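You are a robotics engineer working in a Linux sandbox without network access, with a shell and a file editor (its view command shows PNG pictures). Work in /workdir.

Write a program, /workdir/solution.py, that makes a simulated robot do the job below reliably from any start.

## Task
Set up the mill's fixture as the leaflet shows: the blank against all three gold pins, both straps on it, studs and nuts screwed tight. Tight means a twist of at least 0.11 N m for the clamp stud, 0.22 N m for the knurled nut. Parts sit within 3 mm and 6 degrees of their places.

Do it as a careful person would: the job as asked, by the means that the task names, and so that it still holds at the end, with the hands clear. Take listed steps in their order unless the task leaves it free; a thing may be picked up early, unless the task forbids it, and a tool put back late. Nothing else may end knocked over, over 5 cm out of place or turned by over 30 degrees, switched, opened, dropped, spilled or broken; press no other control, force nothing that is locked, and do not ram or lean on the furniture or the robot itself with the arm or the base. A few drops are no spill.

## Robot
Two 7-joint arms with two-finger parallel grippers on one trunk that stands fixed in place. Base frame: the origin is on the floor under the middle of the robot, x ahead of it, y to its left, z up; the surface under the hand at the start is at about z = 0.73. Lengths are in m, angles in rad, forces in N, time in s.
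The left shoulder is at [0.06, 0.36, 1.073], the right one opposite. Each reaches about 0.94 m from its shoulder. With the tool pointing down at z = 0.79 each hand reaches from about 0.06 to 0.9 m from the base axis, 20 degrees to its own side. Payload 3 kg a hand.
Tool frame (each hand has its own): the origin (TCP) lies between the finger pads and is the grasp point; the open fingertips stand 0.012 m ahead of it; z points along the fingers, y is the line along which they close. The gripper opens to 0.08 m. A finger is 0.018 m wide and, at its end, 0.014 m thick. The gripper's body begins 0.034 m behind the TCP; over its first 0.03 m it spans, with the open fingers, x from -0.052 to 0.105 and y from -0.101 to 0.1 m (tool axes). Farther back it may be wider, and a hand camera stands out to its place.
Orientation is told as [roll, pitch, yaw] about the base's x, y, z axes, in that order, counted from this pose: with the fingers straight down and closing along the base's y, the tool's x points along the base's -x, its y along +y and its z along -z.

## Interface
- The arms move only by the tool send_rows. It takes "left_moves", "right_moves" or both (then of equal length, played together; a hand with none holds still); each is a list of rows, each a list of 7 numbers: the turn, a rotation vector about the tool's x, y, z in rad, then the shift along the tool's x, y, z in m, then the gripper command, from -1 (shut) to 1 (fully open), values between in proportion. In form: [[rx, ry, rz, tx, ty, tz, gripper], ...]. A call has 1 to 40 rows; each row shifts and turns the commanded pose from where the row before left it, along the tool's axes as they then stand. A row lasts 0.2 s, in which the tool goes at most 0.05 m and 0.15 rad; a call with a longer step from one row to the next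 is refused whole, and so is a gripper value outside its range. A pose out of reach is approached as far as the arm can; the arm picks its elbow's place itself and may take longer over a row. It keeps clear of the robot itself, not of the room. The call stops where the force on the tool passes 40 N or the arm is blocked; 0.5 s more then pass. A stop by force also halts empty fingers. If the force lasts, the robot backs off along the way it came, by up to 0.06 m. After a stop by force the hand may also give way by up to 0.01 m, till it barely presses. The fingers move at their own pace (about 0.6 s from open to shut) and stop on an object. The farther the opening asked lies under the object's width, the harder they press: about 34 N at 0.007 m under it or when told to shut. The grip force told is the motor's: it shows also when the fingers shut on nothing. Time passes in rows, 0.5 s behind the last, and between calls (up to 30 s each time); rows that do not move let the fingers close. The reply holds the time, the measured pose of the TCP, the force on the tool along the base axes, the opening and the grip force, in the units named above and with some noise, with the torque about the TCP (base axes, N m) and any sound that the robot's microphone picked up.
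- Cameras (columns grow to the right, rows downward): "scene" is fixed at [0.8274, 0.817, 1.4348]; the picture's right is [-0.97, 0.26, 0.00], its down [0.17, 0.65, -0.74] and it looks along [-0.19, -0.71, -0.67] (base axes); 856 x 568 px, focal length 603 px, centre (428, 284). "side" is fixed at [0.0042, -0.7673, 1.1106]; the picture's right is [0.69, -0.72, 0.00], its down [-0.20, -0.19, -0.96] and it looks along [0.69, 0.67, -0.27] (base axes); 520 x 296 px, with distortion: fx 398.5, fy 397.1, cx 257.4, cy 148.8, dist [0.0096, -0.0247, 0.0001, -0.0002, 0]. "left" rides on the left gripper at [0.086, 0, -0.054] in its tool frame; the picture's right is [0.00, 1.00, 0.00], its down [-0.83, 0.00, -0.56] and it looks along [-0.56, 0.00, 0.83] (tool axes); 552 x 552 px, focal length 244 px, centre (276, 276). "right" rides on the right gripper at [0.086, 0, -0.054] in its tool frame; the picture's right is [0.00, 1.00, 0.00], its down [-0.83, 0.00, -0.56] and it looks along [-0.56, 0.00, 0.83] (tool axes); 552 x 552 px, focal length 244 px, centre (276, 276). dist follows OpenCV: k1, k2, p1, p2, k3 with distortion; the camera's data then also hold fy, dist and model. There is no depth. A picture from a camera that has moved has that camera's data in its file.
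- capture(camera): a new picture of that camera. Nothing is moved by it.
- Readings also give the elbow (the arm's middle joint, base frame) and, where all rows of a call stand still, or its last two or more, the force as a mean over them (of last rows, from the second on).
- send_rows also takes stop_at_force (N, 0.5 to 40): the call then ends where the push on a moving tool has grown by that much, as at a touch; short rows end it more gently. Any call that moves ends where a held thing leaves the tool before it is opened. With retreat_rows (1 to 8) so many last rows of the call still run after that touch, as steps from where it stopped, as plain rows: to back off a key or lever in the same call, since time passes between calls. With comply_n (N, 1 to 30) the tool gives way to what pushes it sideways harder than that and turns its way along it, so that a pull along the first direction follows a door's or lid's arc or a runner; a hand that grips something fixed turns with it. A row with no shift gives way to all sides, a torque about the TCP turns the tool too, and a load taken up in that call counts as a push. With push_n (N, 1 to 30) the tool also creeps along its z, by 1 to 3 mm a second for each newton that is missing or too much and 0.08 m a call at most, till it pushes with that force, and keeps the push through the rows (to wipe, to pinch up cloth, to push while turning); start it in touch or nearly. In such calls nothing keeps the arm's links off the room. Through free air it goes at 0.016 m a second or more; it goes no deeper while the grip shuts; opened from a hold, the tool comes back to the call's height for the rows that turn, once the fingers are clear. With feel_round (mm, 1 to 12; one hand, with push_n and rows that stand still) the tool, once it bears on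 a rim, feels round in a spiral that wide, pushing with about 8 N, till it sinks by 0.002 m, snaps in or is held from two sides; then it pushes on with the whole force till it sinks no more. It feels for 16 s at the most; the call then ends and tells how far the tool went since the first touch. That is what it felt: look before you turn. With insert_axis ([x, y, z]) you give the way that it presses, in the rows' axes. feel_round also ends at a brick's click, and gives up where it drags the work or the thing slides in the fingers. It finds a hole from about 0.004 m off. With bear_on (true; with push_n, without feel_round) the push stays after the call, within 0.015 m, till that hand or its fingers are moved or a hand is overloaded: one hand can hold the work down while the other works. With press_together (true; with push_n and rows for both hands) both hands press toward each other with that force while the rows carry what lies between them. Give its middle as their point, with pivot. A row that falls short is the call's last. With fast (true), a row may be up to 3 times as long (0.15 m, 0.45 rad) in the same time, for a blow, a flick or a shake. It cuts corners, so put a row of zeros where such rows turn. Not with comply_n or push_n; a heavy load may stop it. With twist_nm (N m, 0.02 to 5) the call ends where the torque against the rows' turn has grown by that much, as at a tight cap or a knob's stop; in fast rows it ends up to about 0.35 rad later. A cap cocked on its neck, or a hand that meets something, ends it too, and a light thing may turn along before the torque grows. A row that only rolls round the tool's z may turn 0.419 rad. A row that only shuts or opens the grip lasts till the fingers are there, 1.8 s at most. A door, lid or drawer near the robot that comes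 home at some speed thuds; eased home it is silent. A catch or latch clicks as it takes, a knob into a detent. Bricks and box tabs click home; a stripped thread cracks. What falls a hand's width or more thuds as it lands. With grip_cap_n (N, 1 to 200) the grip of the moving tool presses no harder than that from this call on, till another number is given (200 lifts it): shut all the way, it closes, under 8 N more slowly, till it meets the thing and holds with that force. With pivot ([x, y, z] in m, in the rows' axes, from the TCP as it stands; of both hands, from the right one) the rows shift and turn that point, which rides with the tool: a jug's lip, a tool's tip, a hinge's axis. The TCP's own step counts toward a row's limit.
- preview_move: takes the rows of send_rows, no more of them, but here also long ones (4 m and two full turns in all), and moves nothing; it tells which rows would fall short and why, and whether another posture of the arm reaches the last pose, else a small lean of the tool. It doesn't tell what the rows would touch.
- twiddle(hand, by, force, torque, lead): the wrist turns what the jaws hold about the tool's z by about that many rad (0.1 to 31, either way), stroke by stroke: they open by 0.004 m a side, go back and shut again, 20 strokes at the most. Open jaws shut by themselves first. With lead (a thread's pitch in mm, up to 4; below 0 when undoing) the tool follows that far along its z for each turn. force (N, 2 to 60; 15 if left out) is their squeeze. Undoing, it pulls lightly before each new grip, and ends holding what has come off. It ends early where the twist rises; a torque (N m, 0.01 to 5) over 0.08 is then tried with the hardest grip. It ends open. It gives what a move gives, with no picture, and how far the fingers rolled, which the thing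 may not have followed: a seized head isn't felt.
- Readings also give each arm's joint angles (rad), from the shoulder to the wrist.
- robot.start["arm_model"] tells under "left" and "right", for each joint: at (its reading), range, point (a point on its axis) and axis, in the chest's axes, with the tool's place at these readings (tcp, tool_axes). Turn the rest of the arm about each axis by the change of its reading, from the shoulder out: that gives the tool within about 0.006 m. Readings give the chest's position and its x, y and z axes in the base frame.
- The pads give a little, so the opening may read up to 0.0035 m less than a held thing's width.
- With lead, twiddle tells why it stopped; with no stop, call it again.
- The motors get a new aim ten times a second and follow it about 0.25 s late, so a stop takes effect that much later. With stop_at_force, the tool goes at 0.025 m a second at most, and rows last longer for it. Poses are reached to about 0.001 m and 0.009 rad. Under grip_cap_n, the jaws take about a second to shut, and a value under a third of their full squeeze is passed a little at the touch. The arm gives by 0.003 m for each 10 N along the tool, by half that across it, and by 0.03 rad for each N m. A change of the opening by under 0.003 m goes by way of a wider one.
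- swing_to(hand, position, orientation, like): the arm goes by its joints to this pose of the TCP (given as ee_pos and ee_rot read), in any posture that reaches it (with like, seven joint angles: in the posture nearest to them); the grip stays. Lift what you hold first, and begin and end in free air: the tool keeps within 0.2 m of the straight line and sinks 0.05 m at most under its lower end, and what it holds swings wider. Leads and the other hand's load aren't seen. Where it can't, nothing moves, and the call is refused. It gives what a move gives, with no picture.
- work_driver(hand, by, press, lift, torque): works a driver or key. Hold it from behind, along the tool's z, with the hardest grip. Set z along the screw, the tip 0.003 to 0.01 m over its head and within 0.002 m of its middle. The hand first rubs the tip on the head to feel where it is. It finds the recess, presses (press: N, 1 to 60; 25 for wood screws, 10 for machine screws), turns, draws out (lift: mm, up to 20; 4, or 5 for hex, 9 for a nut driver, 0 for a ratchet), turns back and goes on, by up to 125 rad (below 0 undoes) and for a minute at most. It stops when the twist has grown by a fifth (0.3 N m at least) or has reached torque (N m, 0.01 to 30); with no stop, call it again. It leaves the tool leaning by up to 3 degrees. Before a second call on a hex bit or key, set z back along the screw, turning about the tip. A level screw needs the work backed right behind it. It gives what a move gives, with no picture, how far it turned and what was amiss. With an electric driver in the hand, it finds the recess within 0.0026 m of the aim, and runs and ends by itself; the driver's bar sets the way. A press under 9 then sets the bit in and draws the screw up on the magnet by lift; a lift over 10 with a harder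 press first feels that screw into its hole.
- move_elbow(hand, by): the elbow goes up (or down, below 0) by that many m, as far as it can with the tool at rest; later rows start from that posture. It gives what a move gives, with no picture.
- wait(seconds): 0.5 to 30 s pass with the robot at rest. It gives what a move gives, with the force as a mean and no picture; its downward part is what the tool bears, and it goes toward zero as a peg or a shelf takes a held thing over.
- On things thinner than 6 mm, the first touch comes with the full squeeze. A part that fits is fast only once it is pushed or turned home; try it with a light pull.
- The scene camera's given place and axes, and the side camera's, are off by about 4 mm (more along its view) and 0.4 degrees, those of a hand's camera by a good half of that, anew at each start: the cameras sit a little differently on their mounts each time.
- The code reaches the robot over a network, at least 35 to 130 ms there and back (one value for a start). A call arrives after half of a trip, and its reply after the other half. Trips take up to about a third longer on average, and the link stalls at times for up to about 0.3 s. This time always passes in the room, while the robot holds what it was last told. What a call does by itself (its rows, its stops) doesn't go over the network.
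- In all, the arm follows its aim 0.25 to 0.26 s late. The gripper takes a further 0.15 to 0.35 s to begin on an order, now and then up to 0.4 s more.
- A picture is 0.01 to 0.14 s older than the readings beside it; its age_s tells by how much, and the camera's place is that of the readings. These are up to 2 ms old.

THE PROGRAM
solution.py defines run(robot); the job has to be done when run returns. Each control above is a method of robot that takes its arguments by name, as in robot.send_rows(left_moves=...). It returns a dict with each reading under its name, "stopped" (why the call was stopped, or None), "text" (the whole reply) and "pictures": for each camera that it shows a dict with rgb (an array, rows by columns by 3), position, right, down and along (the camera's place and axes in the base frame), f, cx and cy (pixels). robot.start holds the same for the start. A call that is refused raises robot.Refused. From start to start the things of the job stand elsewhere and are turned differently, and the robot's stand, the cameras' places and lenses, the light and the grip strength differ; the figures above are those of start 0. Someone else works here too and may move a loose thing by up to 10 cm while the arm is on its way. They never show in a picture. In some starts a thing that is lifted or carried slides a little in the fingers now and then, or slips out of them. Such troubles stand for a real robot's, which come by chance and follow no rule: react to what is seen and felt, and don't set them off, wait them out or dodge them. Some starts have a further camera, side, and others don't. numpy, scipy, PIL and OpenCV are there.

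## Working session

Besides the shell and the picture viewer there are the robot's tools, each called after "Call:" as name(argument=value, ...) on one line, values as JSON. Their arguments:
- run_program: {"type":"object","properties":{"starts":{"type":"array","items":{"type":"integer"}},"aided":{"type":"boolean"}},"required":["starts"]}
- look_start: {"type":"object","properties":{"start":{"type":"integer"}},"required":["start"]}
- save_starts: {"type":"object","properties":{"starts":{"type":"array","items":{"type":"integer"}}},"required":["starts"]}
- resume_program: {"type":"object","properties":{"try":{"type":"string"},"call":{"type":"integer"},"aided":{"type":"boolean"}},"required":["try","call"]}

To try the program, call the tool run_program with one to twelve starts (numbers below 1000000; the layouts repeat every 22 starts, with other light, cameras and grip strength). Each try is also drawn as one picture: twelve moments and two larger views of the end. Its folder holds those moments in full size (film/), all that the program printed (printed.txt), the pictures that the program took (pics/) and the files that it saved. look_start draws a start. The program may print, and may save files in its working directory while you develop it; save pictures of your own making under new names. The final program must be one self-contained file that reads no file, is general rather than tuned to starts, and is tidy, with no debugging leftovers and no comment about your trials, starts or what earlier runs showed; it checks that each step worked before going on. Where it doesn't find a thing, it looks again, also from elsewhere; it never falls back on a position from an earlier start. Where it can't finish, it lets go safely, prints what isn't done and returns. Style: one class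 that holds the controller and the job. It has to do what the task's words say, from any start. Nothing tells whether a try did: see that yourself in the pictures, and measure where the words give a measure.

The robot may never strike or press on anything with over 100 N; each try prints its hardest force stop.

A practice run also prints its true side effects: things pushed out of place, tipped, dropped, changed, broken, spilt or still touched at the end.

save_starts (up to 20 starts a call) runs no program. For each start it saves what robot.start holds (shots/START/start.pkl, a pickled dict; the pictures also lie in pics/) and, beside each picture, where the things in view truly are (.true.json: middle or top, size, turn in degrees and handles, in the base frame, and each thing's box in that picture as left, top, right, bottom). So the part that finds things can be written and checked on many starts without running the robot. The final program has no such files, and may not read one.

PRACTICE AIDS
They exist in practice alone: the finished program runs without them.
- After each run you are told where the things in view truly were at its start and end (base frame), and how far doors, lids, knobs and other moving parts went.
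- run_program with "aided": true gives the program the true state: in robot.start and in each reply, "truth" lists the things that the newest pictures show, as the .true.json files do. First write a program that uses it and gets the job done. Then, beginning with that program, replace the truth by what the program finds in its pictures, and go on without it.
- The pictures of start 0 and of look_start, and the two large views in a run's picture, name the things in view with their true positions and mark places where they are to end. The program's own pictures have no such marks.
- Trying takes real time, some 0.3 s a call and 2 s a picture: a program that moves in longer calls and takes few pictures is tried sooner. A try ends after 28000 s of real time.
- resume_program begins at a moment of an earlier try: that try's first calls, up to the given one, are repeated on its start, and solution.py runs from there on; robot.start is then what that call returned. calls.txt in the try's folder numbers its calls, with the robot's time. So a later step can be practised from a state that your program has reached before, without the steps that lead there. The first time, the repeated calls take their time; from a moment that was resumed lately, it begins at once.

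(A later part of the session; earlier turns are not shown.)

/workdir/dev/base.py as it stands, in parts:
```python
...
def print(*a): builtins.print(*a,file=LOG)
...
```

Call:
run_program(starts=[124,125,126,127,128,129,130,131,132,133,134,135])

```text
start 124: the program ran to its end; ended at 1425 s after 652 calls; force stops 1, the hardest at 40 N; side effects: none; picture: runs/028_start124/film.png
truly, at the start (base frame, m): rest button middle [0.624, 0.526, 0.743], turned 73.0 degrees; locating pin middle [0.679, 0.569, 0.752], turned -93.0 degrees; rest button middle [0.726, 0.394, 0.743], turned -62.0 degrees; locating pin middle [0.63, 0.404, 0.76], turned -90.0 degrees; rest button middle [0.863, 0.315, 0.743], turned 123.0 degrees; locating pin middle [0.63, 0.356, 0.76], turned -90.0 degrees; datum ball middle [0.78, 0.04, 0.755], turned 81.0 degrees; setting block middle [0.786, -0.2, 0.747], turned -162.0 degrees; flat blank middle [0.597, -0.122, 0.744], turned 0.0 degrees; heel post middle [0.9, 0.365, 0.757], turned 59.0 degrees; toe strap middle [0.592, -0.259, 0.737], turned -5.0 degrees; thick washer middle [0.73, -0.143, 0.752], turned -90.0 degrees; heel post middle [0.59, 0.256, 0.757], turned -44.0 degrees; toe strap middle [0.569, -0.387, 0.737], turned 63.0 degrees; thick washer middle [0.732, -0.217, 0.744], turned -91.0 degrees; clamp stud middle [0.682, 0.452, 0.782], turned -90.0 degrees
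truly, at the end (base frame, m): rest button middle [0.651, 0.128, 0.791], turned -37.0 degrees; locating pin middle [0.681, 0.149, 0.8], turned -108.0 degrees; rest button middle [0.679, 0.128, 0.791], turned -127.0 degrees; locating pin middle [0.699, 0.11, 0.8], turned -67.0 degrees; rest button middle [0.665, 0.032, 0.791], turned -95.0 degrees; locating pin middle [0.699, 0.05, 0.8], turned -150.0 degrees; datum ball middle [0.613, 0.155, 0.803], turned -122.0 degrees; setting block middle [0.613, 0.008, 0.796], turned -90.0 degrees; flat blank middle [0.666, 0.081, 0.818], turned 90.0 degrees; heel post middle [0.665, 0.207, 0.805], turned -22.0 degrees; toe strap middle [0.666, -0.012, 0.839], turned -90.0 degrees; thick washer middle [0.665, 0.173, 0.848], turned -85.0 degrees; heel post middle [0.665, -0.047, 0.805], turned -65.0 degrees; toe strap middle [0.665, 0.172, 0.839], turned 90.0 degrees; thick washer middle [0.665, -0.013, 0.848], turned 13.0 degrees; clamp stud middle [0.665, -0.013, 0.822], turned 30.0 degrees
The fixture is set up.

start 125: the program ran to its end; ended at 1402 s after 640 calls; force stops 0; side effects: none; picture: runs/028_start125/film.png
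truly, at the start (base frame, m): rest button middle [0.559, 0.163, 0.743], turned -19.0 degrees; locating pin middle [0.679, 0.542, 0.752], turned 44.0 degrees; rest button middle [0.684, 0.247, 0.743], turned 49.0 degrees; locating pin middle [0.63, 0.404, 0.76], turned -90.0 degrees; rest button middle [0.783, 0.436, 0.743], turned 15.0 degrees; locating pin middle [0.63, 0.356, 0.76], turned -90.0 degrees; datum ball middle [0.492, 0.218, 0.755], turned 71.0 degrees; setting block middle [0.792, -0.158, 0.746], turned -42.0 degrees; flat blank middle [0.583, -0.131, 0.744], turned 48.0 degrees; heel post middle [0.524, 0.406, 0.757], turned -126.0 degrees; toe strap middle [0.632, -0.298, 0.737], turned -12.0 degrees; thick washer middle [0.73, -0.143, 0.752], turned -90.0 degrees; heel post middle [0.581, 0.239, 0.74], turned -179.0 degrees; toe strap middle [0.507, -0.302, 0.737], turned 26.0 degrees; thick washer middle [0.732, -0.212, 0.744], turned -87.0 degrees; clamp stud middle [0.682, 0.452, 0.782], turned -90.0 degrees
truly, at the end (base frame, m): rest button middle [0.665, 0.033, 0.791], turned 62.0 degrees; locating pin middle [0.681, 0.149, 0.8], turned 27.0 degrees; locating pin middle [0.699, 0.11, 0.8], turned -65.0 degrees; rest button middle [0.651, 0.128, 0.791], turned -107.0 degrees; locating pin middle [0.699, 0.05, 0.8], turned 172.0 degrees; datum ball middle [0.613, 0.155, 0.803], turned 22.0 degrees; setting block middle [0.613, 0.008, 0.796], turned 90.0 degrees; flat blank middle [0.666, 0.081, 0.818], turned 90.0 degrees; heel post middle [0.665, -0.047, 0.805], turned 143.0 degrees; toe strap middle [0.664, 0.173, 0.839], turned 90.0 degrees; thick washer middle [0.665, 0.173, 0.848], turned -77.0 degrees; heel post middle [0.665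, 0.207, 0.805], turned -136.0 degrees; toe strap middle [0.664, -0.014, 0.839], turned -90.0 degrees; thick washer middle [0.665, -0.012, 0.848], turned -75.0 degrees; clamp stud middle [0.665, 0.173, 0.822], turned 34.0 degrees; knurled nut middle [0.665, 0.173, 0.861], turned -100.0 degrees
The fixture is set up.

start 126: the program ran to its end; ended at 1345 s after 636 calls; force stops 0; side effects: none; picture: runs/028_start126/film.png
truly, at the start (base frame, m): rest button middle [0.563, 0.397, 0.743], turned 66.0 degrees; locating pin middle [0.616, 0.401, 0.752], turned 158.0 degrees; rest button middle [0.434, 0.14, 0.743], turned 81.0 degrees; locating pin middle [0.58, 0.304, 0.76], turned -90.0 degrees; rest button middle [0.432, 0.031, 0.743], turned -149.0 degrees; locating pin middle [0.58, 0.256, 0.76], turned -90.0 degrees; datum ball middle [0.51, 0.1, 0.755], turned -104.0 degrees; setting block middle [0.807, -0.495, 0.746], turned 62.0 degrees; flat blank middle [0.488, -0.227, 0.744], turned -32.0 degrees; heel post middle [0.694, 0.197, 0.757], turned -91.0 degrees; toe strap middle [0.525, -0.34, 0.737], turned 2.0 degrees; thick washer middle [0.68, -0.243, 0.752], turned -90.0 degrees; heel post middle [0.707, 0.362, 0.74], turned 91.0 degrees; toe strap middle [0.488, -0.501, 0.737], turned 134.0 degrees; thick washer middle [0.68, -0.289, 0.752], turned -90.0 degrees; clamp stud middle [0.632, 0.352, 0.782], turned -90.0 degrees
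truly, at the end (base frame, m): locating pin middle [0.649, -0.05, 0.8], turned 82.0 degrees; rest button middle [0.601, 0.028, 0.791], turned 39.0 degrees; locating pin middle [0.649, 0.01, 0.8], turned -62.0 degrees; rest button middle [0.615, -0.068, 0.791], turned 156.0 degrees; locating pin middle [0.631, 0.049, 0.8], turned -77.0 degrees; datum ball middle [0.563, 0.055, 0.803], turned 47.0 degrees; setting block middle [0.563, -0.092, 0.796], turned -90.0 degrees; flat blank middle [0.616, -0.019, 0.818], turned -90.0 degrees; heel post middle [0.615, -0.147, 0.805], turned -97.0 degrees; toe strap middle [0.615, 0.074, 0.839], turned 90.0 degrees; thick washer middle [0.615, 0.073, 0.848], turned -37.0 degrees; heel post middle [0.615, 0.107, 0.805], turned -44.0 degrees; toe strap middle [0.615, -0.113, 0.839], turned -90.0 degrees; thick washer middle [0.615, -0.113, 0.848], turned -69.0 degrees; clamp stud middle [0.615, 0.073, 0.822], turned 43.0 degrees; knurled nut middle [0.615, 0.073, 0.861], turned -59.0 degrees
The fixture is set up.

start 127: the program ran to its end; ended at 1248 s after 581 calls; force stops 0; side effects: none; picture: runs/028_start127/film.png
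truly, at the start (base frame, m): rest button middle [0.679, 0.394, 0.743], turned -43.0 degrees; locating pin middle [0.58, 0.502, 0.76], turned -90.0 degrees; rest button middle [0.488, 0.56, 0.739], turned -160.0 degrees; locating pin middle [0.58, 0.454, 0.76], turned -90.0 degrees; rest button middle [0.749, 0.462, 0.743], turned -94.0 degrees; locating pin middle [0.556, 0.312, 0.752], turned -136.0 degrees; datum ball middle [0.478, 0.393, 0.755], turned 0.0 degrees; setting block middle [0.786, -0.173, 0.746], turned -145.0 degrees; flat blank middle [0.566, -0.076, 0.744], turned 120.0 degrees; heel post middle [0.504, 0.177, 0.757], turned 117.0 degrees; toe strap middle [0.46, -0.116, 0.737], turned -109.0 degrees; thick washer middle [0.68, -0.093, 0.752], turned -90.0 degrees; heel post middle [0.452, 0.157, 0.757], turned -87.0 degrees; toe strap middle [0.535, -0.303, 0.737], turned -76.0 degrees; thick washer middle [0.68, -0.139, 0.752], turned -90.0 degrees; clamp stud middle [0.632, 0.502, 0.782], turned -90.0 degrees
truly, at the end (base frame, m): rest button middle [0.629, 0.178, 0.791], turned -104.0 degrees; locating pin middle [0.631, 0.199, 0.8], turned -132.0 degrees; rest button middle [0.615, 0.082, 0.791], turned -50.0 degrees; locating pin middle [0.65, 0.16, 0.801], turned -79.0 degrees; rest button middle [0.601, 0.178, 0.791], turned 154.0 degrees; locating pin middle [0.65, 0.1, 0.8], turned 169.0 degrees; datum ball middle [0.563, 0.206, 0.803], turned -108.0 degrees; setting block middle [0.563, 0.058, 0.796], turned 90.0 degrees; flat blank middle [0.617, 0.131, 0.818], turned 90.0 degrees; heel post middle [0.615, 0.003, 0.805], turned 35.0 degrees; toe strap middle [0.616, 0.223, 0.839], turned 90.0 degrees; thick washer middle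 [0.615, 0.037, 0.848], turned -84.0 degrees; heel post middle [0.615, 0.257, 0.805], turned 24.0 degrees; toe strap middle [0.615, 0.038, 0.839], turned -90.0 degrees; thick washer middle [0.615, 0.223, 0.848], turned -102.0 degrees; clamp stud middle [0.615, 0.223, 0.822], turned 41.0 degrees
The fixture is set up.

start 128: the program ran to its end; ended at 1417 s after 628 calls; force stops 0; side effects: none; picture: runs/028_start128/film.png
truly, at the start (base frame, m): rest button middle [0.687, 0.279, 0.743], turned 69.0 degrees; locating pin middle [0.58, 0.452, 0.76], turned -90.0 degrees; rest button middle [0.441, 0.309, 0.743], turned 163.0 degrees; locating pin middle [0.58, 0.404, 0.76], turned -90.0 degrees; rest button middle [0.466, 0.383, 0.743], turned 134.0 degrees; locating pin middle [0.509, 0.26, 0.752], turned 9.0 degrees; datum ball middle [0.784, 0.32, 0.755], turned 69.0 degrees; setting block middle [0.616, -0.199, 0.746], turned 48.0 degrees; flat blank middle [0.48, -0.045, 0.744], turned -34.0 degrees; heel post middle [0.431, 0.514, 0.757], turned -46.0 degrees; toe strap middle [0.489, -0.165, 0.737], turned -21.0 degrees; thick washer middle [0.68, -0.143, 0.752], turned -90.0 degrees; heel post middle [0.762, 0.117, 0.757], turned 41.0 degrees; toe strap middle [0.572, -0.37, 0.737], turned -87.0 degrees; thick washer middle [0.68, -0.189, 0.752], turned -90.0 degrees; clamp stud middle [0.632, 0.452, 0.782], turned -90.0 degrees
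truly, at the end (base frame, m): rest button middle [0.615, 0.032, 0.791], turned 94.0 degrees; locating pin middle [0.631, 0.149, 0.8], turned -89.0 degrees; rest button middle [0.601, 0.128, 0.791], turned 87.0 degrees; locating pin middle [0.649, 0.05, 0.8], turned -168.0 degrees; rest button middle [0.629, 0.128, 0.791], turned 98.0 degrees; locating pin middle [0.649, 0.11, 0.8], turned -115.0 degrees; datum ball middle [0.563, 0.155, 0.803], turned 46.0 degrees; setting block middle [0.563, 0.008, 0.796], turned 90.0 degrees; flat blank middle [0.616, 0.081, 0.818], turned -90.0 degrees; heel post middle [0.615, -0.047, 0.805], turned -155.0 degrees; toe strap middle [0.615, -0.011, 0.839], turned -90.0 degrees; thick washer middle [0.615, 0.173, 0.848], turned -74.0 degrees; heel post middle [0.615, 0.207, 0.805], turned -12.0 degrees; toe strap middle [0.615, 0.174, 0.839], turned 90.0 degrees; clamp stud middle [0.615, 0.173, 0.822], turned 32.0 degrees; knurled nut middle [0.615, 0.173, 0.861], turned 49.0 degrees
The fixture is set up.

start 129: the program ran to its end; ended at 1204 s after 557 calls; force stops 0; side effects: none; picture: runs/028_start129/film.png
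truly, at the start (base frame, m): rest button middle [0.411, 0.525, 0.743], turned 53.0 degrees; locating pin middle [0.668, 0.517, 0.752], turned -88.0 degrees; rest button middle [0.682, 0.239, 0.743], turned 114.0 degrees; locating pin middle [0.49, 0.431, 0.752], turned 98.0 degrees; rest button middle [0.507, 0.174, 0.743], turned -179.0 degrees; locating pin middle [0.58, 0.356, 0.76], turned -90.0 degrees; datum ball middle [0.514, 0.5, 0.755], turned 43.0 degrees; setting block middle [0.538, -0.379, 0.746], turned -127.0 degrees; flat blank middle [0.476, -0.037, 0.744], turned -50.0 degrees; heel post middle [0.704, 0.397, 0.74], turned -90.0 degrees; toe strap middle [0.491, -0.202, 0.737], turned -45.0 degrees; thick washer middle [0.68, -0.143, 0.752], turned -90.0 degrees; heel post middle [0.632, 0.554, 0.757], turned 87.0 degrees; toe strap middle [0.473, -0.355, 0.737], turned 107.0 degrees; thick washer middle [0.68, -0.189, 0.752], turned -90.0 degrees; clamp stud middle [0.632, 0.452, 0.782], turned -90.0 degrees
truly, at the end (base frame, m): rest button middle [0.601, 0.128, 0.791], turned -55.0 degrees; locating pin middle [0.631, 0.149, 0.8], turned -116.0 degrees; rest button middle [0.615, 0.032, 0.791], turned 80.0 degrees; locating pin middle [0.649, 0.05, 0.8], turned -59.0 degrees; rest button middle [0.629, 0.128, 0.791], turned -4.0 degrees; locating pin middle [0.649, 0.11, 0.8], turned -58.0 degrees; datum ball middle [0.563, 0.155, 0.803], turned 100.0 degrees; setting block middle [0.563, 0.008, 0.796], turned 90.0 degrees; flat blank middle [0.616, 0.081, 0.818], turned -90.0 degrees; heel post middle [0.615, 0.207, 0.805], turned -168.0 degrees; toe strap middle [0.614, 0.174, 0.839], turned 90.0 degrees; thick washer middle [0.615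, 0.173, 0.848], turned -74.0 degrees; heel post middle [0.615, -0.047, 0.805], turned 23.0 degrees; toe strap middle [0.615, -0.015, 0.839], turned -90.0 degrees; thick washer middle [0.615, -0.013, 0.848], turned -71.0 degrees; clamp stud middle [0.615, 0.173, 0.822], turned 41.0 degrees
The fixture is set up.

start 130: the program ran to its end; ended at 1305 s after 610 calls; force stops 0; side effects: none; picture: runs/028_start130/film.png
truly, at the start (base frame, m): rest button middle [0.943, 0.386, 0.743], turned 108.0 degrees; locating pin middle [0.776, 0.603, 0.752], turned 54.0 degrees; rest button middle [0.828, 0.533, 0.743], turned -105.0 degrees; locating pin middle [0.68, 0.454, 0.76], turned -90.0 degrees; rest button middle [0.664, 0.293, 0.743], turned -91.0 degrees; locating pin middle [0.68, 0.406, 0.76], turned -90.0 degrees; datum ball middle [0.55, 0.391, 0.755], turned 19.0 degrees; setting block middle [0.718, -0.185, 0.746], turned 129.0 degrees; flat blank middle [0.68, -0.088, 0.744], turned -151.0 degrees; heel post middle [0.582, 0.273, 0.757], turned 132.0 degrees; toe strap middle [0.62, -0.209, 0.737], turned -177.0 degrees; thick washer middle [0.78, -0.093, 0.752], turned -90.0 degrees; heel post middle [0.845, 0.353, 0.757], turned 146.0 degrees; toe strap middle [0.608, -0.326, 0.737], turned 62.0 degrees; thick washer middle [0.777, -0.163, 0.744], turned -88.0 degrees; clamp stud middle [0.732, 0.502, 0.782], turned -90.0 degrees
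truly, at the end (base frame, m): rest button middle [0.701, 0.178, 0.791], turned -166.0 degrees; locating pin middle [0.731, 0.199, 0.8], turned 22.0 degrees; rest button middle [0.729, 0.178, 0.791], turned -34.0 degrees; locating pin middle [0.749, 0.1, 0.8], turned -162.0 degrees; rest button middle [0.715, 0.082, 0.791], turned -46.0 degrees; locating pin middle [0.749, 0.16, 0.8], turned -77.0 degrees; datum ball middle [0.663, 0.205, 0.803], turned 34.0 degrees; setting block middle [0.663, 0.058, 0.796], turned -90.0 degrees; flat blank middle [0.716, 0.13, 0.818], turned -90.0 degrees; heel post middle [0.715, 0.257, 0.805], turned -106.0 degrees; toe strap middle [0.715, 0.224, 0.839], turned 90.0 degrees; thick washer middle [0.715, 0.223, 0.848], turned -135.0 degrees; heel post middle [0.715, 0.003, 0.805], turned 176.0 degrees; toe strap middle [0.715, 0.036, 0.839], turned -90.0 degrees; thick washer middle [0.715, 0.037, 0.848], turned -95.0 degrees; clamp stud middle [0.715, 0.037, 0.822], turned 29.0 degrees
The fixture is set up.

start 131: the program ran to its end; ended at 1415 s after 627 calls; force stops 0; side effects: none; picture: runs/028_start131/film.png
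truly, at the start (base frame, m): rest button middle [0.58, 0.283, 0.743], turned -137.0 degrees; locating pin middle [0.49, 0.369, 0.752], turned -3.0 degrees; rest button middle [0.763, 0.544, 0.743], turned -11.0 degrees; locating pin middle [0.63, 0.454, 0.76], turned -90.0 degrees; rest button middle [0.645, 0.594, 0.743], turned -130.0 degrees; locating pin middle [0.681, 0.294, 0.752], turned 88.0 degrees; datum ball middle [0.568, 0.58, 0.755], turned 10.0 degrees; setting block middle [0.767, 0.018, 0.746], turned -117.0 degrees; flat blank middle [0.536, -0.018, 0.744], turned 51.0 degrees; heel post middle [0.507, 0.121, 0.757], turned 46.0 degrees; toe strap middle [0.578, -0.152, 0.737], turned -12.0 degrees; thick washer middle [0.73, -0.093, 0.752], turned -90.0 degrees; heel post middle [0.536, 0.335, 0.757], turned -13.0 degrees; toe strap middle [0.554, -0.24, 0.737], turned -150.0 degrees; thick washer middle [0.734, -0.155, 0.749], turned -92.0 degrees; clamp stud middle [0.682, 0.502, 0.782], turned -90.0 degrees
truly, at the end (base frame, m): rest button middle [0.679, 0.178, 0.791], turned -157.0 degrees; locating pin middle [0.699, 0.16, 0.8], turned -44.0 degrees; rest button middle [0.665, 0.082, 0.791], turned 102.0 degrees; locating pin middle [0.681, 0.199, 0.8], turned -112.0 degrees; rest button middle [0.651, 0.178, 0.791], turned 70.0 degrees; locating pin middle [0.699, 0.1, 0.8], turned 79.0 degrees; datum ball middle [0.613, 0.205, 0.803], turned 21.0 degrees; setting block middle [0.613, 0.058, 0.796], turned -90.0 degrees; flat blank middle [0.666, 0.131, 0.818], turned 90.0 degrees; heel post middle [0.665, 0.257, 0.805], turned 144.0 degrees; toe strap middle [0.665, 0.223, 0.839], turned 90.0 degrees; heel post middle [0.665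, 0.003, 0.805], turned -77.0 degrees; toe strap middle [0.666, 0.037, 0.839], turned -90.0 degrees; thick washer middle [0.665, 0.037, 0.848], turned -117.0 degrees; clamp stud middle [0.665, 0.037, 0.822], turned 6.0 degrees; knurled nut middle [0.665, 0.037, 0.861], turned 104.0 degrees
The fixture is set up.

start 132: the program ran to its end; ended at 1816 s after 829 calls; force stops 0; side effects: none; picture: runs/028_start132/film.png
truly, at the start (base frame, m): rest button middle [0.514, 0.111, 0.743], turned 119.0 degrees; locating pin middle [0.56, 0.38, 0.738], turned -91.0 degrees; rest button middle [0.641, 0.494, 0.743], turned 75.0 degrees; locating pin middle [0.68, 0.354, 0.76], turned -90.0 degrees; rest button middle [0.78, 0.306, 0.743], turned -44.0 degrees; locating pin middle [0.623, 0.168, 0.752], turned -102.0 degrees; datum ball middle [0.825, 0.376, 0.755], turned -145.0 degrees; setting block middle [0.866, -0.13, 0.746], turned -122.0 degrees; flat blank middle [0.587, -0.132, 0.744], turned -172.0 degrees; heel post middle [0.789, 0.474, 0.757], turned -24.0 degrees; toe strap middle [0.568, -0.321, 0.737], turned -178.0 degrees; thick washer middle [0.78, -0.193, 0.752], turned -90.0 degrees; heel post middle [0.605, -0.05, 0.757], turned 176.0 degrees; toe strap middle [0.614, -0.469, 0.737], turned -129.0 degrees; thick washer middle [0.784, -0.262, 0.744], turned -90.0 degrees; clamp stud middle [0.732, 0.402, 0.782], turned -90.0 degrees
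truly, at the end (base frame, m): rest button middle [0.729, 0.078, 0.791], turned 169.0 degrees; locating pin middle [0.749, 0.06, 0.8], turned -34.0 degrees; rest button middle [0.715, -0.018, 0.791], turned -56.0 degrees; locating pin middle [0.731, 0.099, 0.8], turned -101.0 degrees; rest button middle [0.701, 0.078, 0.791], turned 43.0 degrees; locating pin middle [0.749, 0.0, 0.8], turned -79.0 degrees; datum ball middle [0.663, 0.105, 0.803], turned -133.0 degrees; setting block middle [0.663, -0.042, 0.796], turned -90.0 degrees; flat blank middle [0.716, 0.031, 0.818], turned 89.0 degrees; heel post middle [0.715, 0.157, 0.805], turned 156.0 degrees; toe strap middle [0.715, -0.064, 0.839], turned -90.0 degrees; thick washer middle [0.715, 0.123, 0.848], turned -96.0 degrees; heel post middle [0.715, -0.097, 0.805], turned -125.0 degrees; toe strap middle [0.714, 0.122, 0.839], turned 90.0 degrees; thick washer middle [0.715, -0.063, 0.848], turned -82.0 degrees; clamp stud middle [0.715, -0.063, 0.822], turned 23.0 degrees
The fixture is set up.

start 133: the program ran to its end; ended at 1315 s after 604 calls; force stops 0; side effects: none; picture: runs/028_start133/film.png
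truly, at the start (base frame, m): rest button middle [0.615, 0.315, 0.743], turned -68.0 degrees; locating pin middle [0.58, 0.252, 0.76], turned -90.0 degrees; rest button middle [0.439, -0.115, 0.743], turned -96.0 degrees; locating pin middle [0.58, 0.204, 0.76], turned -90.0 degrees; rest button middle [0.678, 0.171, 0.743], turned -81.0 degrees; locating pin middle [0.461, 0.035, 0.752], turned 16.0 degrees; datum ball middle [0.58, 0.376, 0.755], turned -9.0 degrees; setting block middle [0.59, -0.542, 0.746], turned -169.0 degrees; flat blank middle [0.498, -0.305, 0.744], turned 117.0 degrees; heel post middle [0.443, 0.183, 0.757], turned 110.0 degrees; toe strap middle [0.547, -0.419, 0.737], turned 180.0 degrees; thick washer middle [0.68, -0.343, 0.752], turned -90.0 degrees; heel post middle [0.658, 0.044, 0.757], turned 145.0 degrees; toe strap middle [0.473, -0.518, 0.737], turned 55.0 degrees; thick washer middle [0.68, -0.389, 0.752], turned -90.0 degrees; clamp stud middle [0.632, 0.252, 0.782], turned -90.0 degrees
truly, at the end (base frame, m): rest button middle [0.629, -0.072, 0.791], turned -78.0 degrees; locating pin middle [0.649, -0.15, 0.8], turned -166.0 degrees; rest button middle [0.601, -0.072, 0.791], turned -100.0 degrees; locating pin middle [0.631, -0.051, 0.8], turned -117.0 degrees; rest button middle [0.615, -0.168, 0.791], turned -128.0 degrees; locating pin middle [0.649, -0.09, 0.8], turned 14.0 degrees; datum ball middle [0.563, -0.045, 0.803], turned -89.0 degrees; setting block middle [0.563, -0.192, 0.796], turned -90.0 degrees; flat blank middle [0.616, -0.119, 0.818], turned -90.0 degrees; heel post middle [0.615, -0.247, 0.805], turned 86.0 degrees; toe strap middle [0.616, -0.212, 0.839], turned -89.0 degrees; thick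 washer middle [0.615, -0.213, 0.848], turned -102.0 degrees; heel post middle [0.615, 0.007, 0.805], turned 132.0 degrees; toe strap middle [0.615, -0.028, 0.839], turned 90.0 degrees; thick washer middle [0.615, -0.027, 0.848], turned -43.0 degrees; clamp stud middle [0.615, -0.027, 0.822], turned 28.0 degrees
The fixture is set up.

start 134: the program ran to its end; ended at 1227 s after 582 calls; force stops 0; side effects: none; picture: runs/028_start134/film.png
truly, at the start (base frame, m): rest button middle [0.579, 0.225, 0.743], turned -41.0 degrees; locating pin middle [0.509, 0.34, 0.752], turned -111.0 degrees; rest button middle [0.551, 0.176, 0.743], turned 95.0 degrees; locating pin middle [0.63, 0.404, 0.76], turned -90.0 degrees; rest button middle [0.784, 0.384, 0.743], turned -113.0 degrees; locating pin middle [0.605, 0.27, 0.752], turned 73.0 degrees; datum ball middle [0.64, 0.526, 0.739], turned 179.0 degrees; setting block middle [0.698, -0.409, 0.746], turned -47.0 degrees; flat blank middle [0.517, -0.024, 0.744], turned 132.0 degrees; heel post middle [0.529, 0.477, 0.757], turned 35.0 degrees; toe strap middle [0.511, -0.236, 0.737], turned 3.0 degrees; thick washer middle [0.73, -0.142, 0.752], turned -93.0 degrees; heel post middle [0.717, 0.263, 0.757], turned -40.0 degrees; toe strap middle [0.563, -0.427, 0.737], turned 110.0 degrees; thick washer middle [0.729, -0.188, 0.752], turned -84.0 degrees; clamp stud middle [0.682, 0.452, 0.782], turned -90.0 degrees
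truly, at the end (base frame, m): rest button middle [0.679, 0.128, 0.791], turned -93.0 degrees; locating pin middle [0.699, 0.05, 0.8], turned 101.0 degrees; rest button middle [0.651, 0.128, 0.791], turned 125.0 degrees; locating pin middle [0.681, 0.15, 0.801], turned -101.0 degrees; rest button middle [0.665, 0.032, 0.791], turned -6.0 degrees; locating pin middle [0.699, 0.11, 0.8], turned 117.0 degrees; datum ball middle [0.613, 0.155, 0.803], turned 64.0 degrees; setting block middle [0.613, 0.008, 0.796], turned 90.0 degrees; flat blank middle [0.666, 0.082, 0.818], turned 90.0 degrees; heel post middle [0.665, -0.047, 0.805], turned -50.0 degrees; toe strap middle [0.664, 0.174, 0.839], turned 90.0 degrees; thick washer middle [0.665, 0.173, 0.848], turned -82.0 degrees; heel post middle [0.665, 0.207, 0.805], turned -36.0 degrees; toe strap middle [0.665, -0.013, 0.839], turned -89.0 degrees; thick washer middle [0.665, -0.013, 0.848], turned -58.0 degrees; clamp stud middle [0.665, -0.013, 0.822], turned 17.0 degrees
The fixture is set up.

start 135: the program ran to its end; ended at 1319 s after 615 calls; force stops 0; side effects: none; picture: runs/028_start135/film.png
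truly, at the start (base frame, m): rest button middle [0.739, 0.384, 0.739], turned -90.0 degrees; locating pin middle [0.509, 0.455, 0.752], turned -115.0 degrees; rest button middle [0.621, 0.191, 0.743], turned -58.0 degrees; locating pin middle [0.63, 0.354, 0.76], turned -90.0 degrees; rest button middle [0.522, 0.146, 0.743], turned -152.0 degrees; locating pin middle [0.63, 0.306, 0.76], turned -90.0 degrees; datum ball middle [0.47, 0.121, 0.755], turned 11.0 degrees; setting block middle [0.891, -0.247, 0.746], turned 157.0 degrees; flat blank middle [0.514, -0.085, 0.744], turned 78.0 degrees; heel post middle [0.737, 0.294, 0.757], turned -154.0 degrees; toe strap middle [0.548, -0.277, 0.737], turned 148.0 degrees; thick washer middle [0.73, -0.193, 0.752], turned -90.0 degrees; heel post middle [0.468, 0.37, 0.757], turned -107.0 degrees; toe strap middle [0.548, -0.398, 0.737], turned -144.0 degrees; thick washer middle [0.732, -0.262, 0.744], turned -89.0 degrees; clamp stud middle [0.682, 0.402, 0.782], turned -90.0 degrees
truly, at the end (base frame, m): rest button middle [0.665, -0.018, 0.791], turned -164.0 degrees; locating pin middle [0.699, 0.0, 0.8], turned 84.0 degrees; rest button middle [0.679, 0.078, 0.791], turned -35.0 degrees; locating pin middle [0.699, 0.06, 0.8], turned -61.0 degrees; rest button middle [0.651, 0.078, 0.791], turned -105.0 degrees; locating pin middle [0.681, 0.099, 0.8], turned -91.0 degrees; datum ball middle [0.613, 0.105, 0.803], turned -12.0 degrees; setting block middle [0.613, -0.042, 0.796], turned 90.0 degrees; flat blank middle [0.666, 0.031, 0.818], turned 90.0 degrees; heel post middle [0.665, 0.157, 0.805], turned 177.0 degrees; toe strap middle [0.666, -0.062, 0.839], turned -90.0 degrees; thick washer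 middle [0.665, -0.062, 0.848], turned -115.0 degrees; heel post middle [0.665, -0.097, 0.805], turned 157.0 degrees; toe strap middle [0.665, 0.124, 0.839], turned 90.0 degrees; thick washer middle [0.665, 0.124, 0.848], turned -78.0 degrees; clamp stud middle [0.665, 0.123, 0.822], turned 32.0 degrees
The fixture is set up.
```

```bash
cd /workdir/runs; ls 028_start124; ls 028_start124/film; head -c 1500 028_start124/calls.txt; python -c "
from PIL import Image
print(Image.open('028_start124/film.png').size)
import glob
for f in sorted(glob.glob('028_start124/film/*')): print(f, Image.open(f).size if f.endswith(('png','jpg')) else '')
"
```

```text
calls.txt
film
film.png
pics
printed.txt
solution.py
00_0s.png
01_39s.png
02_93s.png
03_160s.png
04_228s.png
05_320s.png
06_510s.png
07_703s.png
08_879s.png
09_1031s.png
10_1270s.png
11_1425s.png
1 3.9 s send_rows
2 7.1 s send_rows
3 7.2 s capture
4 10.1 s send_rows
5 10.2 s capture
6 13.1 s send_rows
7 13.2 s capture
8 15.8 s send_rows
9 15.9 s capture
10 18.8 s send_rows
11 18.9 s capture
12 21.8 s send_rows
13 21.9 s capture
14 26.4 s send_rows
15 30.2 s send_rows
16 30.3 s capture
17 33.2 s send_rows
18 33.3 s capture
19 36.2 s send_rows
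20 36.3 s capture
21 39.0 s send_rows
22 39.1 s capture
23 41.9 s send_rows
24 42.0 s capture
25 44.9 s send_rows
26 45.0 s capture
27 48.1 s send_rows
28 48.2 s capture
29 50.5 s send_rows
30 50.6 s capture
31 54.5 s send_rows
32 54.6 s capture
33 56.9 s send_rows
34 57.0 s capture
35 62.9 s send_rows
36 63.0 s capture
37 65.3 s send_rows
38 65.4 s capture
39 70.8 s send_rows
40 71.6 s send_rows
41 73.4 s swing_to
42 77.7 s send_rows
43 77.8 s capture
44 80.1 s send_rows
45 80.2 s capture
46 84.1 s send_rows
47 84.2 s capture
48 86.5 s send_rows
49 86.6 s capture
50 92.6 s send_rows
51 92.7 s capture
52 95.0 s send_rows
53 95.1 s capture
54 117.2 s send_rows
55 117.3 s capture
56 118.2 s send_rows
57 120.6 s send_rows
58 121.8 s send_rows
59 123.6 s send_rows
60 129.1 s send_rows
61 129.2 s capture
62 130.5 s send_rows
63 131.4 s send_rows
64 132.7 s send_rows
65 140.9 s send_rows
66 142.6 s send_rows
67 144.5 s send_rows
68 145.3 s send_rows
69 148.9 s send_rows
70 150.5 s send_rows
71 154.0 s send_rows
72 155.4 s send_rows
73 156.2 s send_rows
74 159.8 s send_rows
75 161.3 s send_rows
76 164.9 s send_rows
77 166.3 s send_rows
7(1280, 1000)
028_start124/film/00_0s.png (640, 400)
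028_start124/film/01_39s.png (640, 400)
028_start124/film/02_93s.png (640, 400)
028_start124/film/03_160s.png (640, 400)
028_start124/film/04_228s.png (640, 400)
028_start124/film/05_320s.png (640, 400)
028_start124/film/06_510s.png (640, 400)
028_start124/film/07_703s.png (640, 400)
028_start124/film/08_879s.png (640, 400)
028_start124/film/09_1031s.png (640, 400)
028_start124/film/10_1270s.png (640, 400)
028_start124/film/11_1425s.png (640, 400)
```

View /workdir/runs/028_start124/film.png

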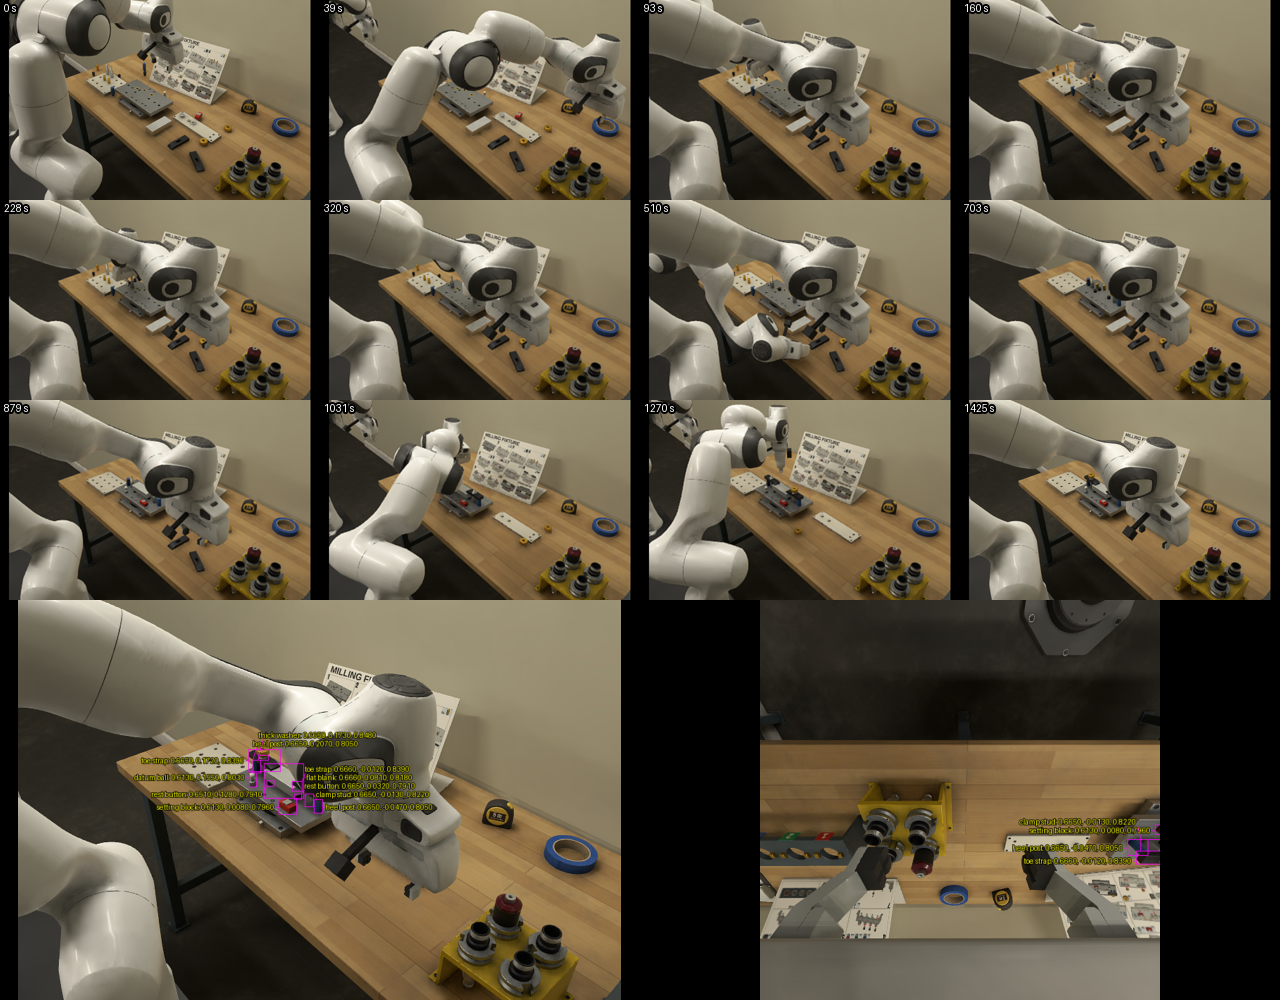

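```bash
cd /workdir/runs; ls 028_start124/pics | tail -8; ls 028_start124/pics | wc -l; cat 028_start124/pics/$(ls 028_start124/pics | grep json | tail -1) | head -c 700; echo; cut -d' ' -f4- 028_start1*/calls.txt | sort | uniq -c | sort -rn | head -20
```

```text
703_left.json
703_left.png
706_left.json
706_left.png
708_left.json
708_left.png
710_left.json
710_left.png
260
{"position": [0.6774, 0.165, 1.015], "right": [0.9867, -0.1622, 0.0023], "down": [-0.1355, -0.8164, 0.5613], "along": [-0.0892, -0.5542, -0.8276], "f": 243.6, "cx": 276.0, "cy": 276.0, "age_s": 0.031}
   5921 send_rows
   1463 capture
    101 move_elbow
     49 twiddle
     27 swing_to
```

```bash
cd /workdir/tmp; cat > t70.py <<'EOF'
import sys,glob,json,numpy as np,cv2
run=sys.argv[1]; starts=[int(a) for a in sys.argv[3:]]
tiles=[]
for s in starts:
    fs=sorted(glob.glob(f'/workdir/runs/{run}_start{s}/pics/*.png'),key=lambda f:int(f.split('/')[-1].split('_')[0]))[-3:]
    im=cv2.imread(fs[1]); c=im[60:400,76:476]; c=cv2.resize(c,(480,408),interpolation=cv2.INTER_CUBIC)
    cv2.putText(c,str(s),(5,22),0,0.8,(0,255,255),2); tiles.append(c)
rows=[np.hstack(tiles[i:i+3]) for i in range(0,len(tiles),3)]
cv2.imwrite(sys.argv[2],np.vstack(rows))
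EOF
python t70.py 028 end028a.png 124 125 126 127 128 129; python t70.py 028 end028b.png 130 131 132 133 134 135; for d in ../runs/028_start*; do echo $d $(grep -c twiddle $d/calls.txt); done
```

```text
../runs/028_start124 4
../runs/028_start125 4
../runs/028_start126 4
../runs/028_start127 4
../runs/028_start128 5
../runs/028_start129 4
../runs/028_start130 4
../runs/028_start131 4
../runs/028_start132 4
../runs/028_start133 4
../runs/028_start134 4
../runs/028_start135 4
```

View /workdir/tmp/end028a.png

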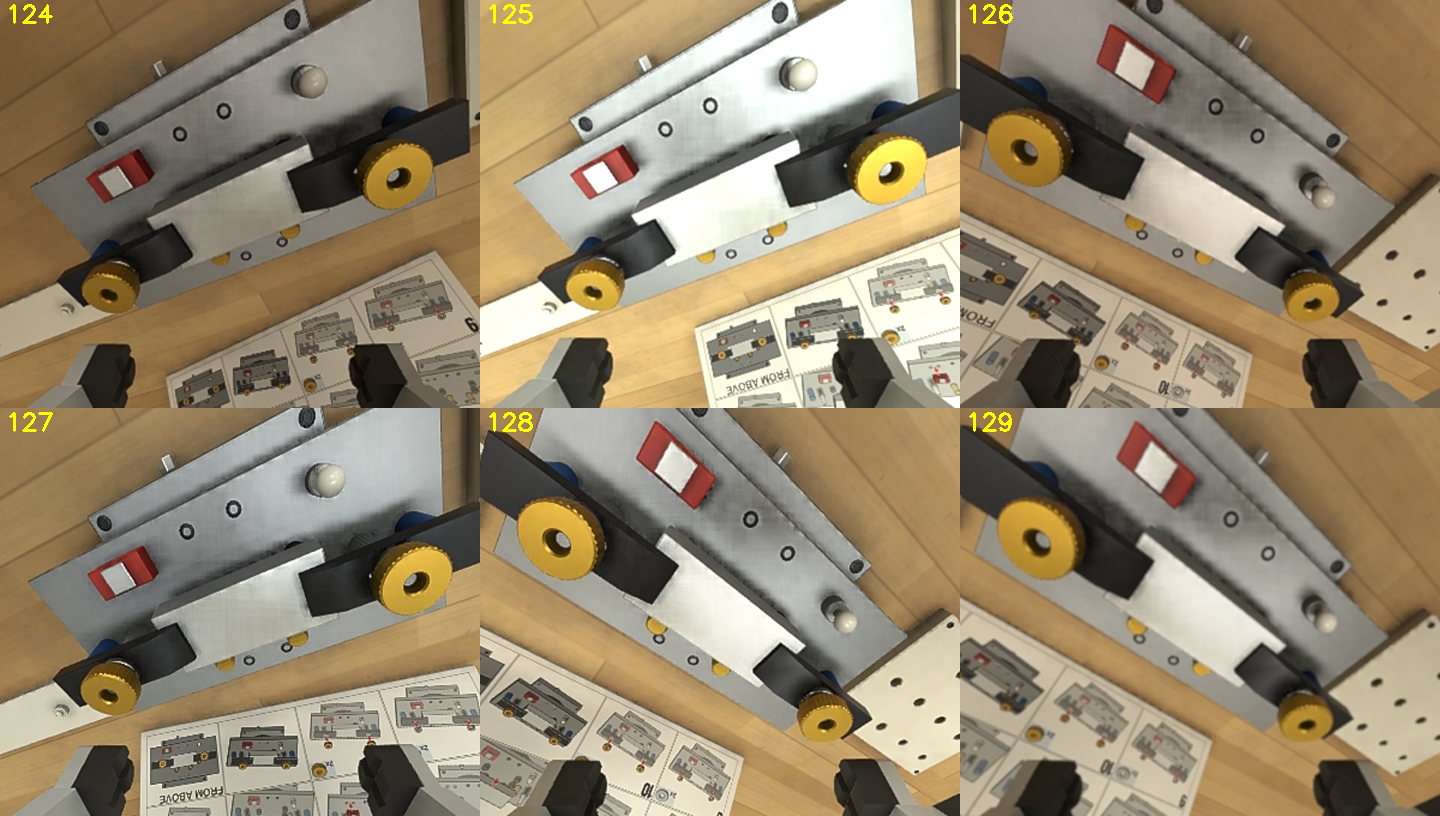

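View /workdir/tmp/end028b.png

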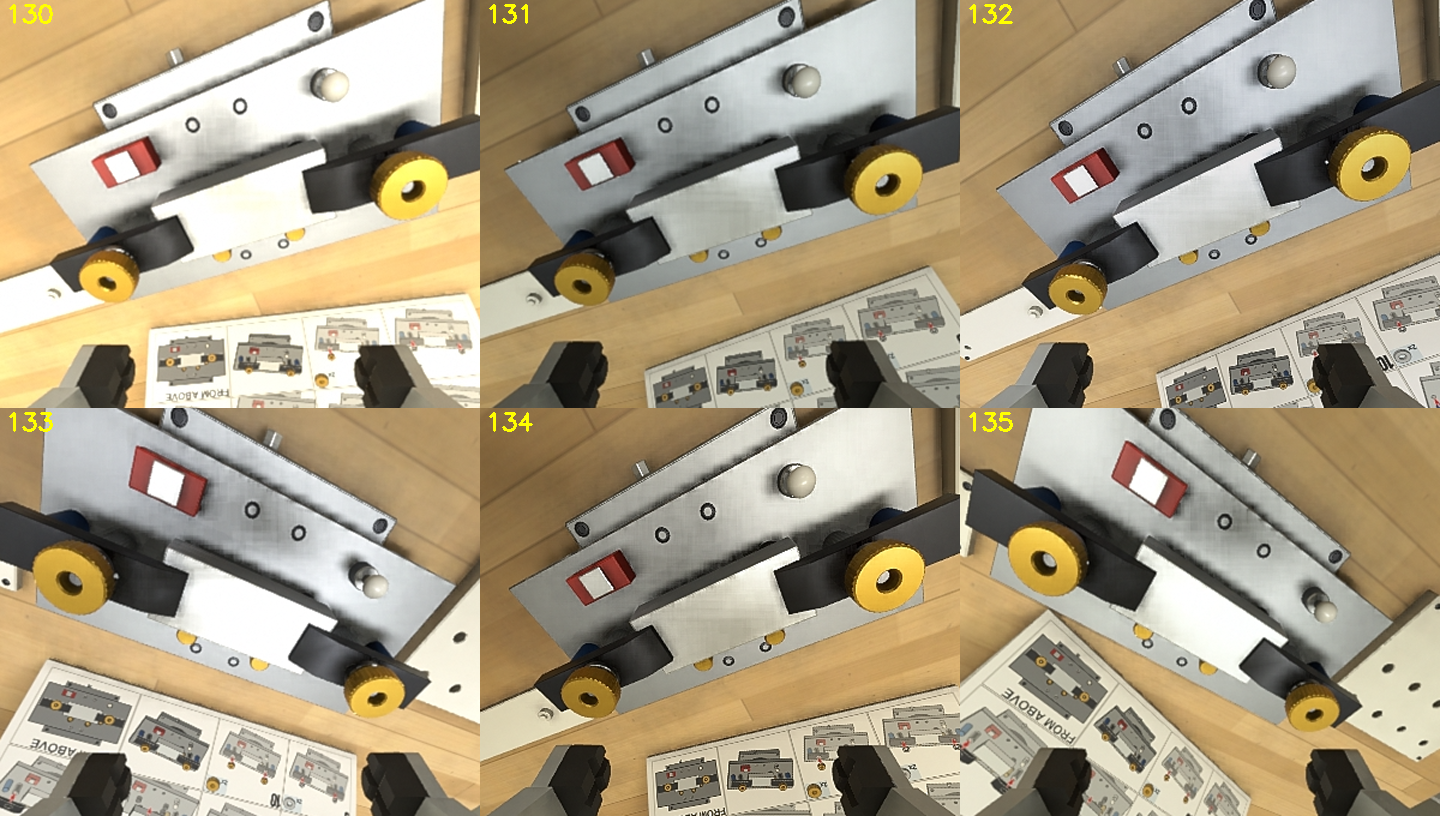

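```bash
cd /workdir; cat dev/dbg.py | head -90; cat tmp/rp.py | head -50; ls runs/026_start100 | head -20
```

```text
import numpy as np, cv2, os, time, pickle
_S={'f':None,'job':None,'n':0}
np.set_printoptions(suppress=True,precision=2,linewidth=200)
def log(*a):
    j=_S['job']
    if j is None: return
    if _S['f'] is None: _S['f']=open('log.txt','w',buffering=1); _S['t0']=time.time()
    print('%4d %6.1f %5.0f %4.0f'%(_S['n'],j.state['clock'],time.time()-_S['t0'],time.process_time()),*[('%.2f'%x if isinstance(x,(float,np.floating)) else x) for x in a],file=_S['f'])
class Counted:
    def __init__(s,r): s.r=r; s.start=r.start; s.Refused=r.Refused
    def __getattr__(s,k):
        f=getattr(s.r,k)
        def g(**kw):
            _S['n']+=1; r=f(**kw)
            if r.get('stopped') or 'ound' in r.get('text','') and k!='capture':
                log('   ..',k,{a:b for a,b in kw.items() if 'moves' not in a},'|',' '.join(l for l in r['text'].split('\n') if not l.startswith(('left_','right_','chest','clock','left joints','right joints')))[:500])
            return r
        return g
def attach(j):
    _S['job']=j; j.robot=Counted(j.robot)
    if os.path.exists('/workdir/dev/stress.txt'): stress(j,*open('/workdir/dev/stress.txt').read().split())
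def stress(j,p,salt,*names):
    """drops held parts on purpose, to practise the recovery"""
    rng=np.random.default_rng([int(salt),int(abs(j.state['left_ee_pos'][0]*7+j.state['right_ee_pos'][1])*1e5)])
    travel,send,take=j.travel,j.send,j.take; st={'due':False,'now':False,'n':{}}
    def take2(move):
        n=move.part.name
        st['due']=rng.random()<float(p) and st['n'].get(id(move.part),0)<1 and (not names or n in names)
        return take(move)
    def travel2(hand,goal,opening=None,load=None):
        st['now']=load is not None and st['due']
        if st['now']: st['n'][id(load)]=1; st['name']=load.name
        st['due']=st['due'] and load is None
        return travel(hand,goal,opening,load)
    def send2(hand,poses,openings=None,**k):
        if not st['now'] or len(poses)<6: return send(hand,poses,openings,**k)
        st['now']=False; row=int(min(len(poses)-4,34,rng.uniform(0,20) if rng.random()<.75 else rng.uniform(0,len(poses))))
        o=np.zeros(row+4); o[row:]=j.width(hand)+6
        send(hand,[*poses[:row+2],poses[row+1],poses[row+1]],o); log('FORCED DROP',st['name'],'row',row,'of',len(poses),j.tool(hand)[:3,3]*1000)
        send(hand,[j.aim[hand]],0); return 'dropped'
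    j.travel,j.send,j.take=travel2,send2,take2
def keep(name,**k):
    pickle.dump(k,open('%04d_%s.pkl'%(_S['n'],name),'wb'))
def keep_view(name,v,**k):
    cv2.imwrite('%04d_%s.png'%(_S['n'],name),v.rgb[:,:,::-1])
    keep(name,view={a:b for a,b in vars(v).items() if a not in('rgb','cover','labels','field')},**k)
FIELDS=('aim','doubt','opening','mount','plate','gains','table','fixture','active','bench','covered','clutter')
def checkpoint(j,name='cp'):
    import zlib
    d={k:getattr(j,k) for k in FIELDS}; d['parts']=[{k:v for k,v in vars(p).items() if k!='shape'} for p in j.parts]
    open('%04d_%s.z'%(_S['n'],name),'wb').write(zlib.compress(pickle.dumps(d)))
def restore(j,fn):
    import zlib
    d=pickle.loads(zlib.decompress(open(fn,'rb').read()))
    for p,q in zip(j.parts,d.pop('parts')): vars(p).update(q|{'misses':q['misses'] if isinstance(q.get('misses'),list) else []})
    vars(j).update(d); _S['n']=int(os.path.basename(fn)[:4])
def describe(p):
    if p.pose is None: return [None]
    return [(p.pose[:3,:3]@p.shape.middle+p.pose[:3,3])*1000,'tilt %.0f'%np.degrees(np.arccos(np.clip(p.pose[2,2],-1,1)))]
def brief(j,h,tag=''):
    s=j.state; log(tag,'pos',np.array(s[h+'_ee_pos'])*1000,'q7 %.2f'%s[h+'_joint angles'][6],'F',s[h+'_ft_force'],'T',s[h+'_wrist_torque'],'w %.1f'%(s[h+'_width']*1000),'grip',s[h+'_finger_force'],s['stopped'])
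def resumed(j):
    import zlib
    if j.state['clock']>1:
        def far(fn):
            d=pickle.loads(zlib.decompress(open(fn,'rb').read()))
            return sum(np.abs(d['aim'][h]-j.tool(h)).sum() for h in ('left','right'))
        fn=min(open('/workdir/dev/resume.txt').read().split(),key=far)
        restore(j,fn); j.get_bearings=lambda:None; log('resumed',fn)
"""replay of a run's pictures"""
from off import *
import v as V, g, json, re, os
np.set_printoptions(precision=2,suppress=True,linewidth=200)
class Run:
    def __init__(s,run):
        s.run=run; s.R=f'/workdir/runs/{run}/'
        calls=[int(l.split()[0]) for l in open(s.R+'calls.txt') if 'capture' in l]
        pics=[f for f in sorted(glob.glob(s.R+'pics/*.png'),key=lambda f:int(os.path.basename(f).split('_')[0])) if not os.path.basename(f).startswith('000')]
        assert len(calls)==len(pics),(len(calls),len(pics))
        s.pics=list(zip(calls,pics)); s.cps=sorted(glob.glob(s.R+'*_cp.z')); s.log=open(s.R+'log.txt').read().splitlines(); s.old=None
    def job(s,call):
        j=load([f for f in s.cps if int(os.path.basename(f)[:4])<call][-1])
        if s.old is None:
            j0=load(s.cps[0]); s.old=[s.view(j0,f) for _,f in s.pics[:24]]; s.origins=[(p.name,p.pose) for p in j0.parts if p.pose is not None]
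        j.first_views=s.old
        for p,q in zip(j.parts,load(s.cps[0]).parts):
            if not hasattr(p,'origin'): p.origin=q.pose
        return j
    def view(s,j,f,width=.08):
        c=json.load(open(f[:-4]+'.json')); c['rgb']=cv2.imread(f)[:,:,::-1]; h='left' if 'left' in os.path.basename(f) else 'right'
        v=j.make_view(h,c,width); j.label(v); j.hide_parts([v],[p for p in j.parts if 'tray' in p.name]); return v
    def views(s,j,call,n=3): return [s.view(j,f) for c,f in [x for x in s.pics if x[0]<=call][-n:]]
    def events(s):
        """(call,name,point,radius,score,src,sweep)"""
        src=None; last=None
        for l in s.log:
            w=l.split()
            if w[4]=='MOVE': src=(w[5],np.array(re.search(r'from \[([^\]]*)\]',l).group(1).split(),float)*MM,int(w[0]))
            if w[4]=='inspect':
                m=re.search(r'inspect (\w+) \[([^\]]*)\] ([\d.]+) -> ([\d.]+)',l)
                yield Record(call=int(w[0]),name=m.group(1),point=np.array(m.group(2).split(),float)*MM,radius=.035 if float(m.group(3))<.1 else .16,score=float(m.group(4)),src=src,line=l)
    def part(s,j,e):
        loose=[p for p in j.loose() if p.name==e.name] or [p for p in j.parts if p.name==e.name]
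        at=e.src[1] if e.src and e.src[0]==e.name and e.src[2]>=_S['n'] else e.point
        if e.src and e.src[2]==e.call: at=e.point
        return min(loose,key=lambda p:np.linalg.norm(p.pose[:3,3]-at) if p.pose is not None else 0)
from dbg import _S
0053_cp.z
0055_hover_stud.pkl
0055_hover_stud.png
0061_held_stud.pkl
0061_held_stud.png
0105_cp.z
0105_placed_stud.pkl
0105_placed_stud.png
0107_hover_stud.pkl
0107_hover_stud.png
0113_held_stud.pkl
0113_held_stud.png
0157_cp.z
0157_placed_stud.pkl
0157_placed_stud.png
0159_hover_button.pkl
0159_hover_button.png
0165_held_button.pkl
0165_held_button.png
0171_cp.z
```

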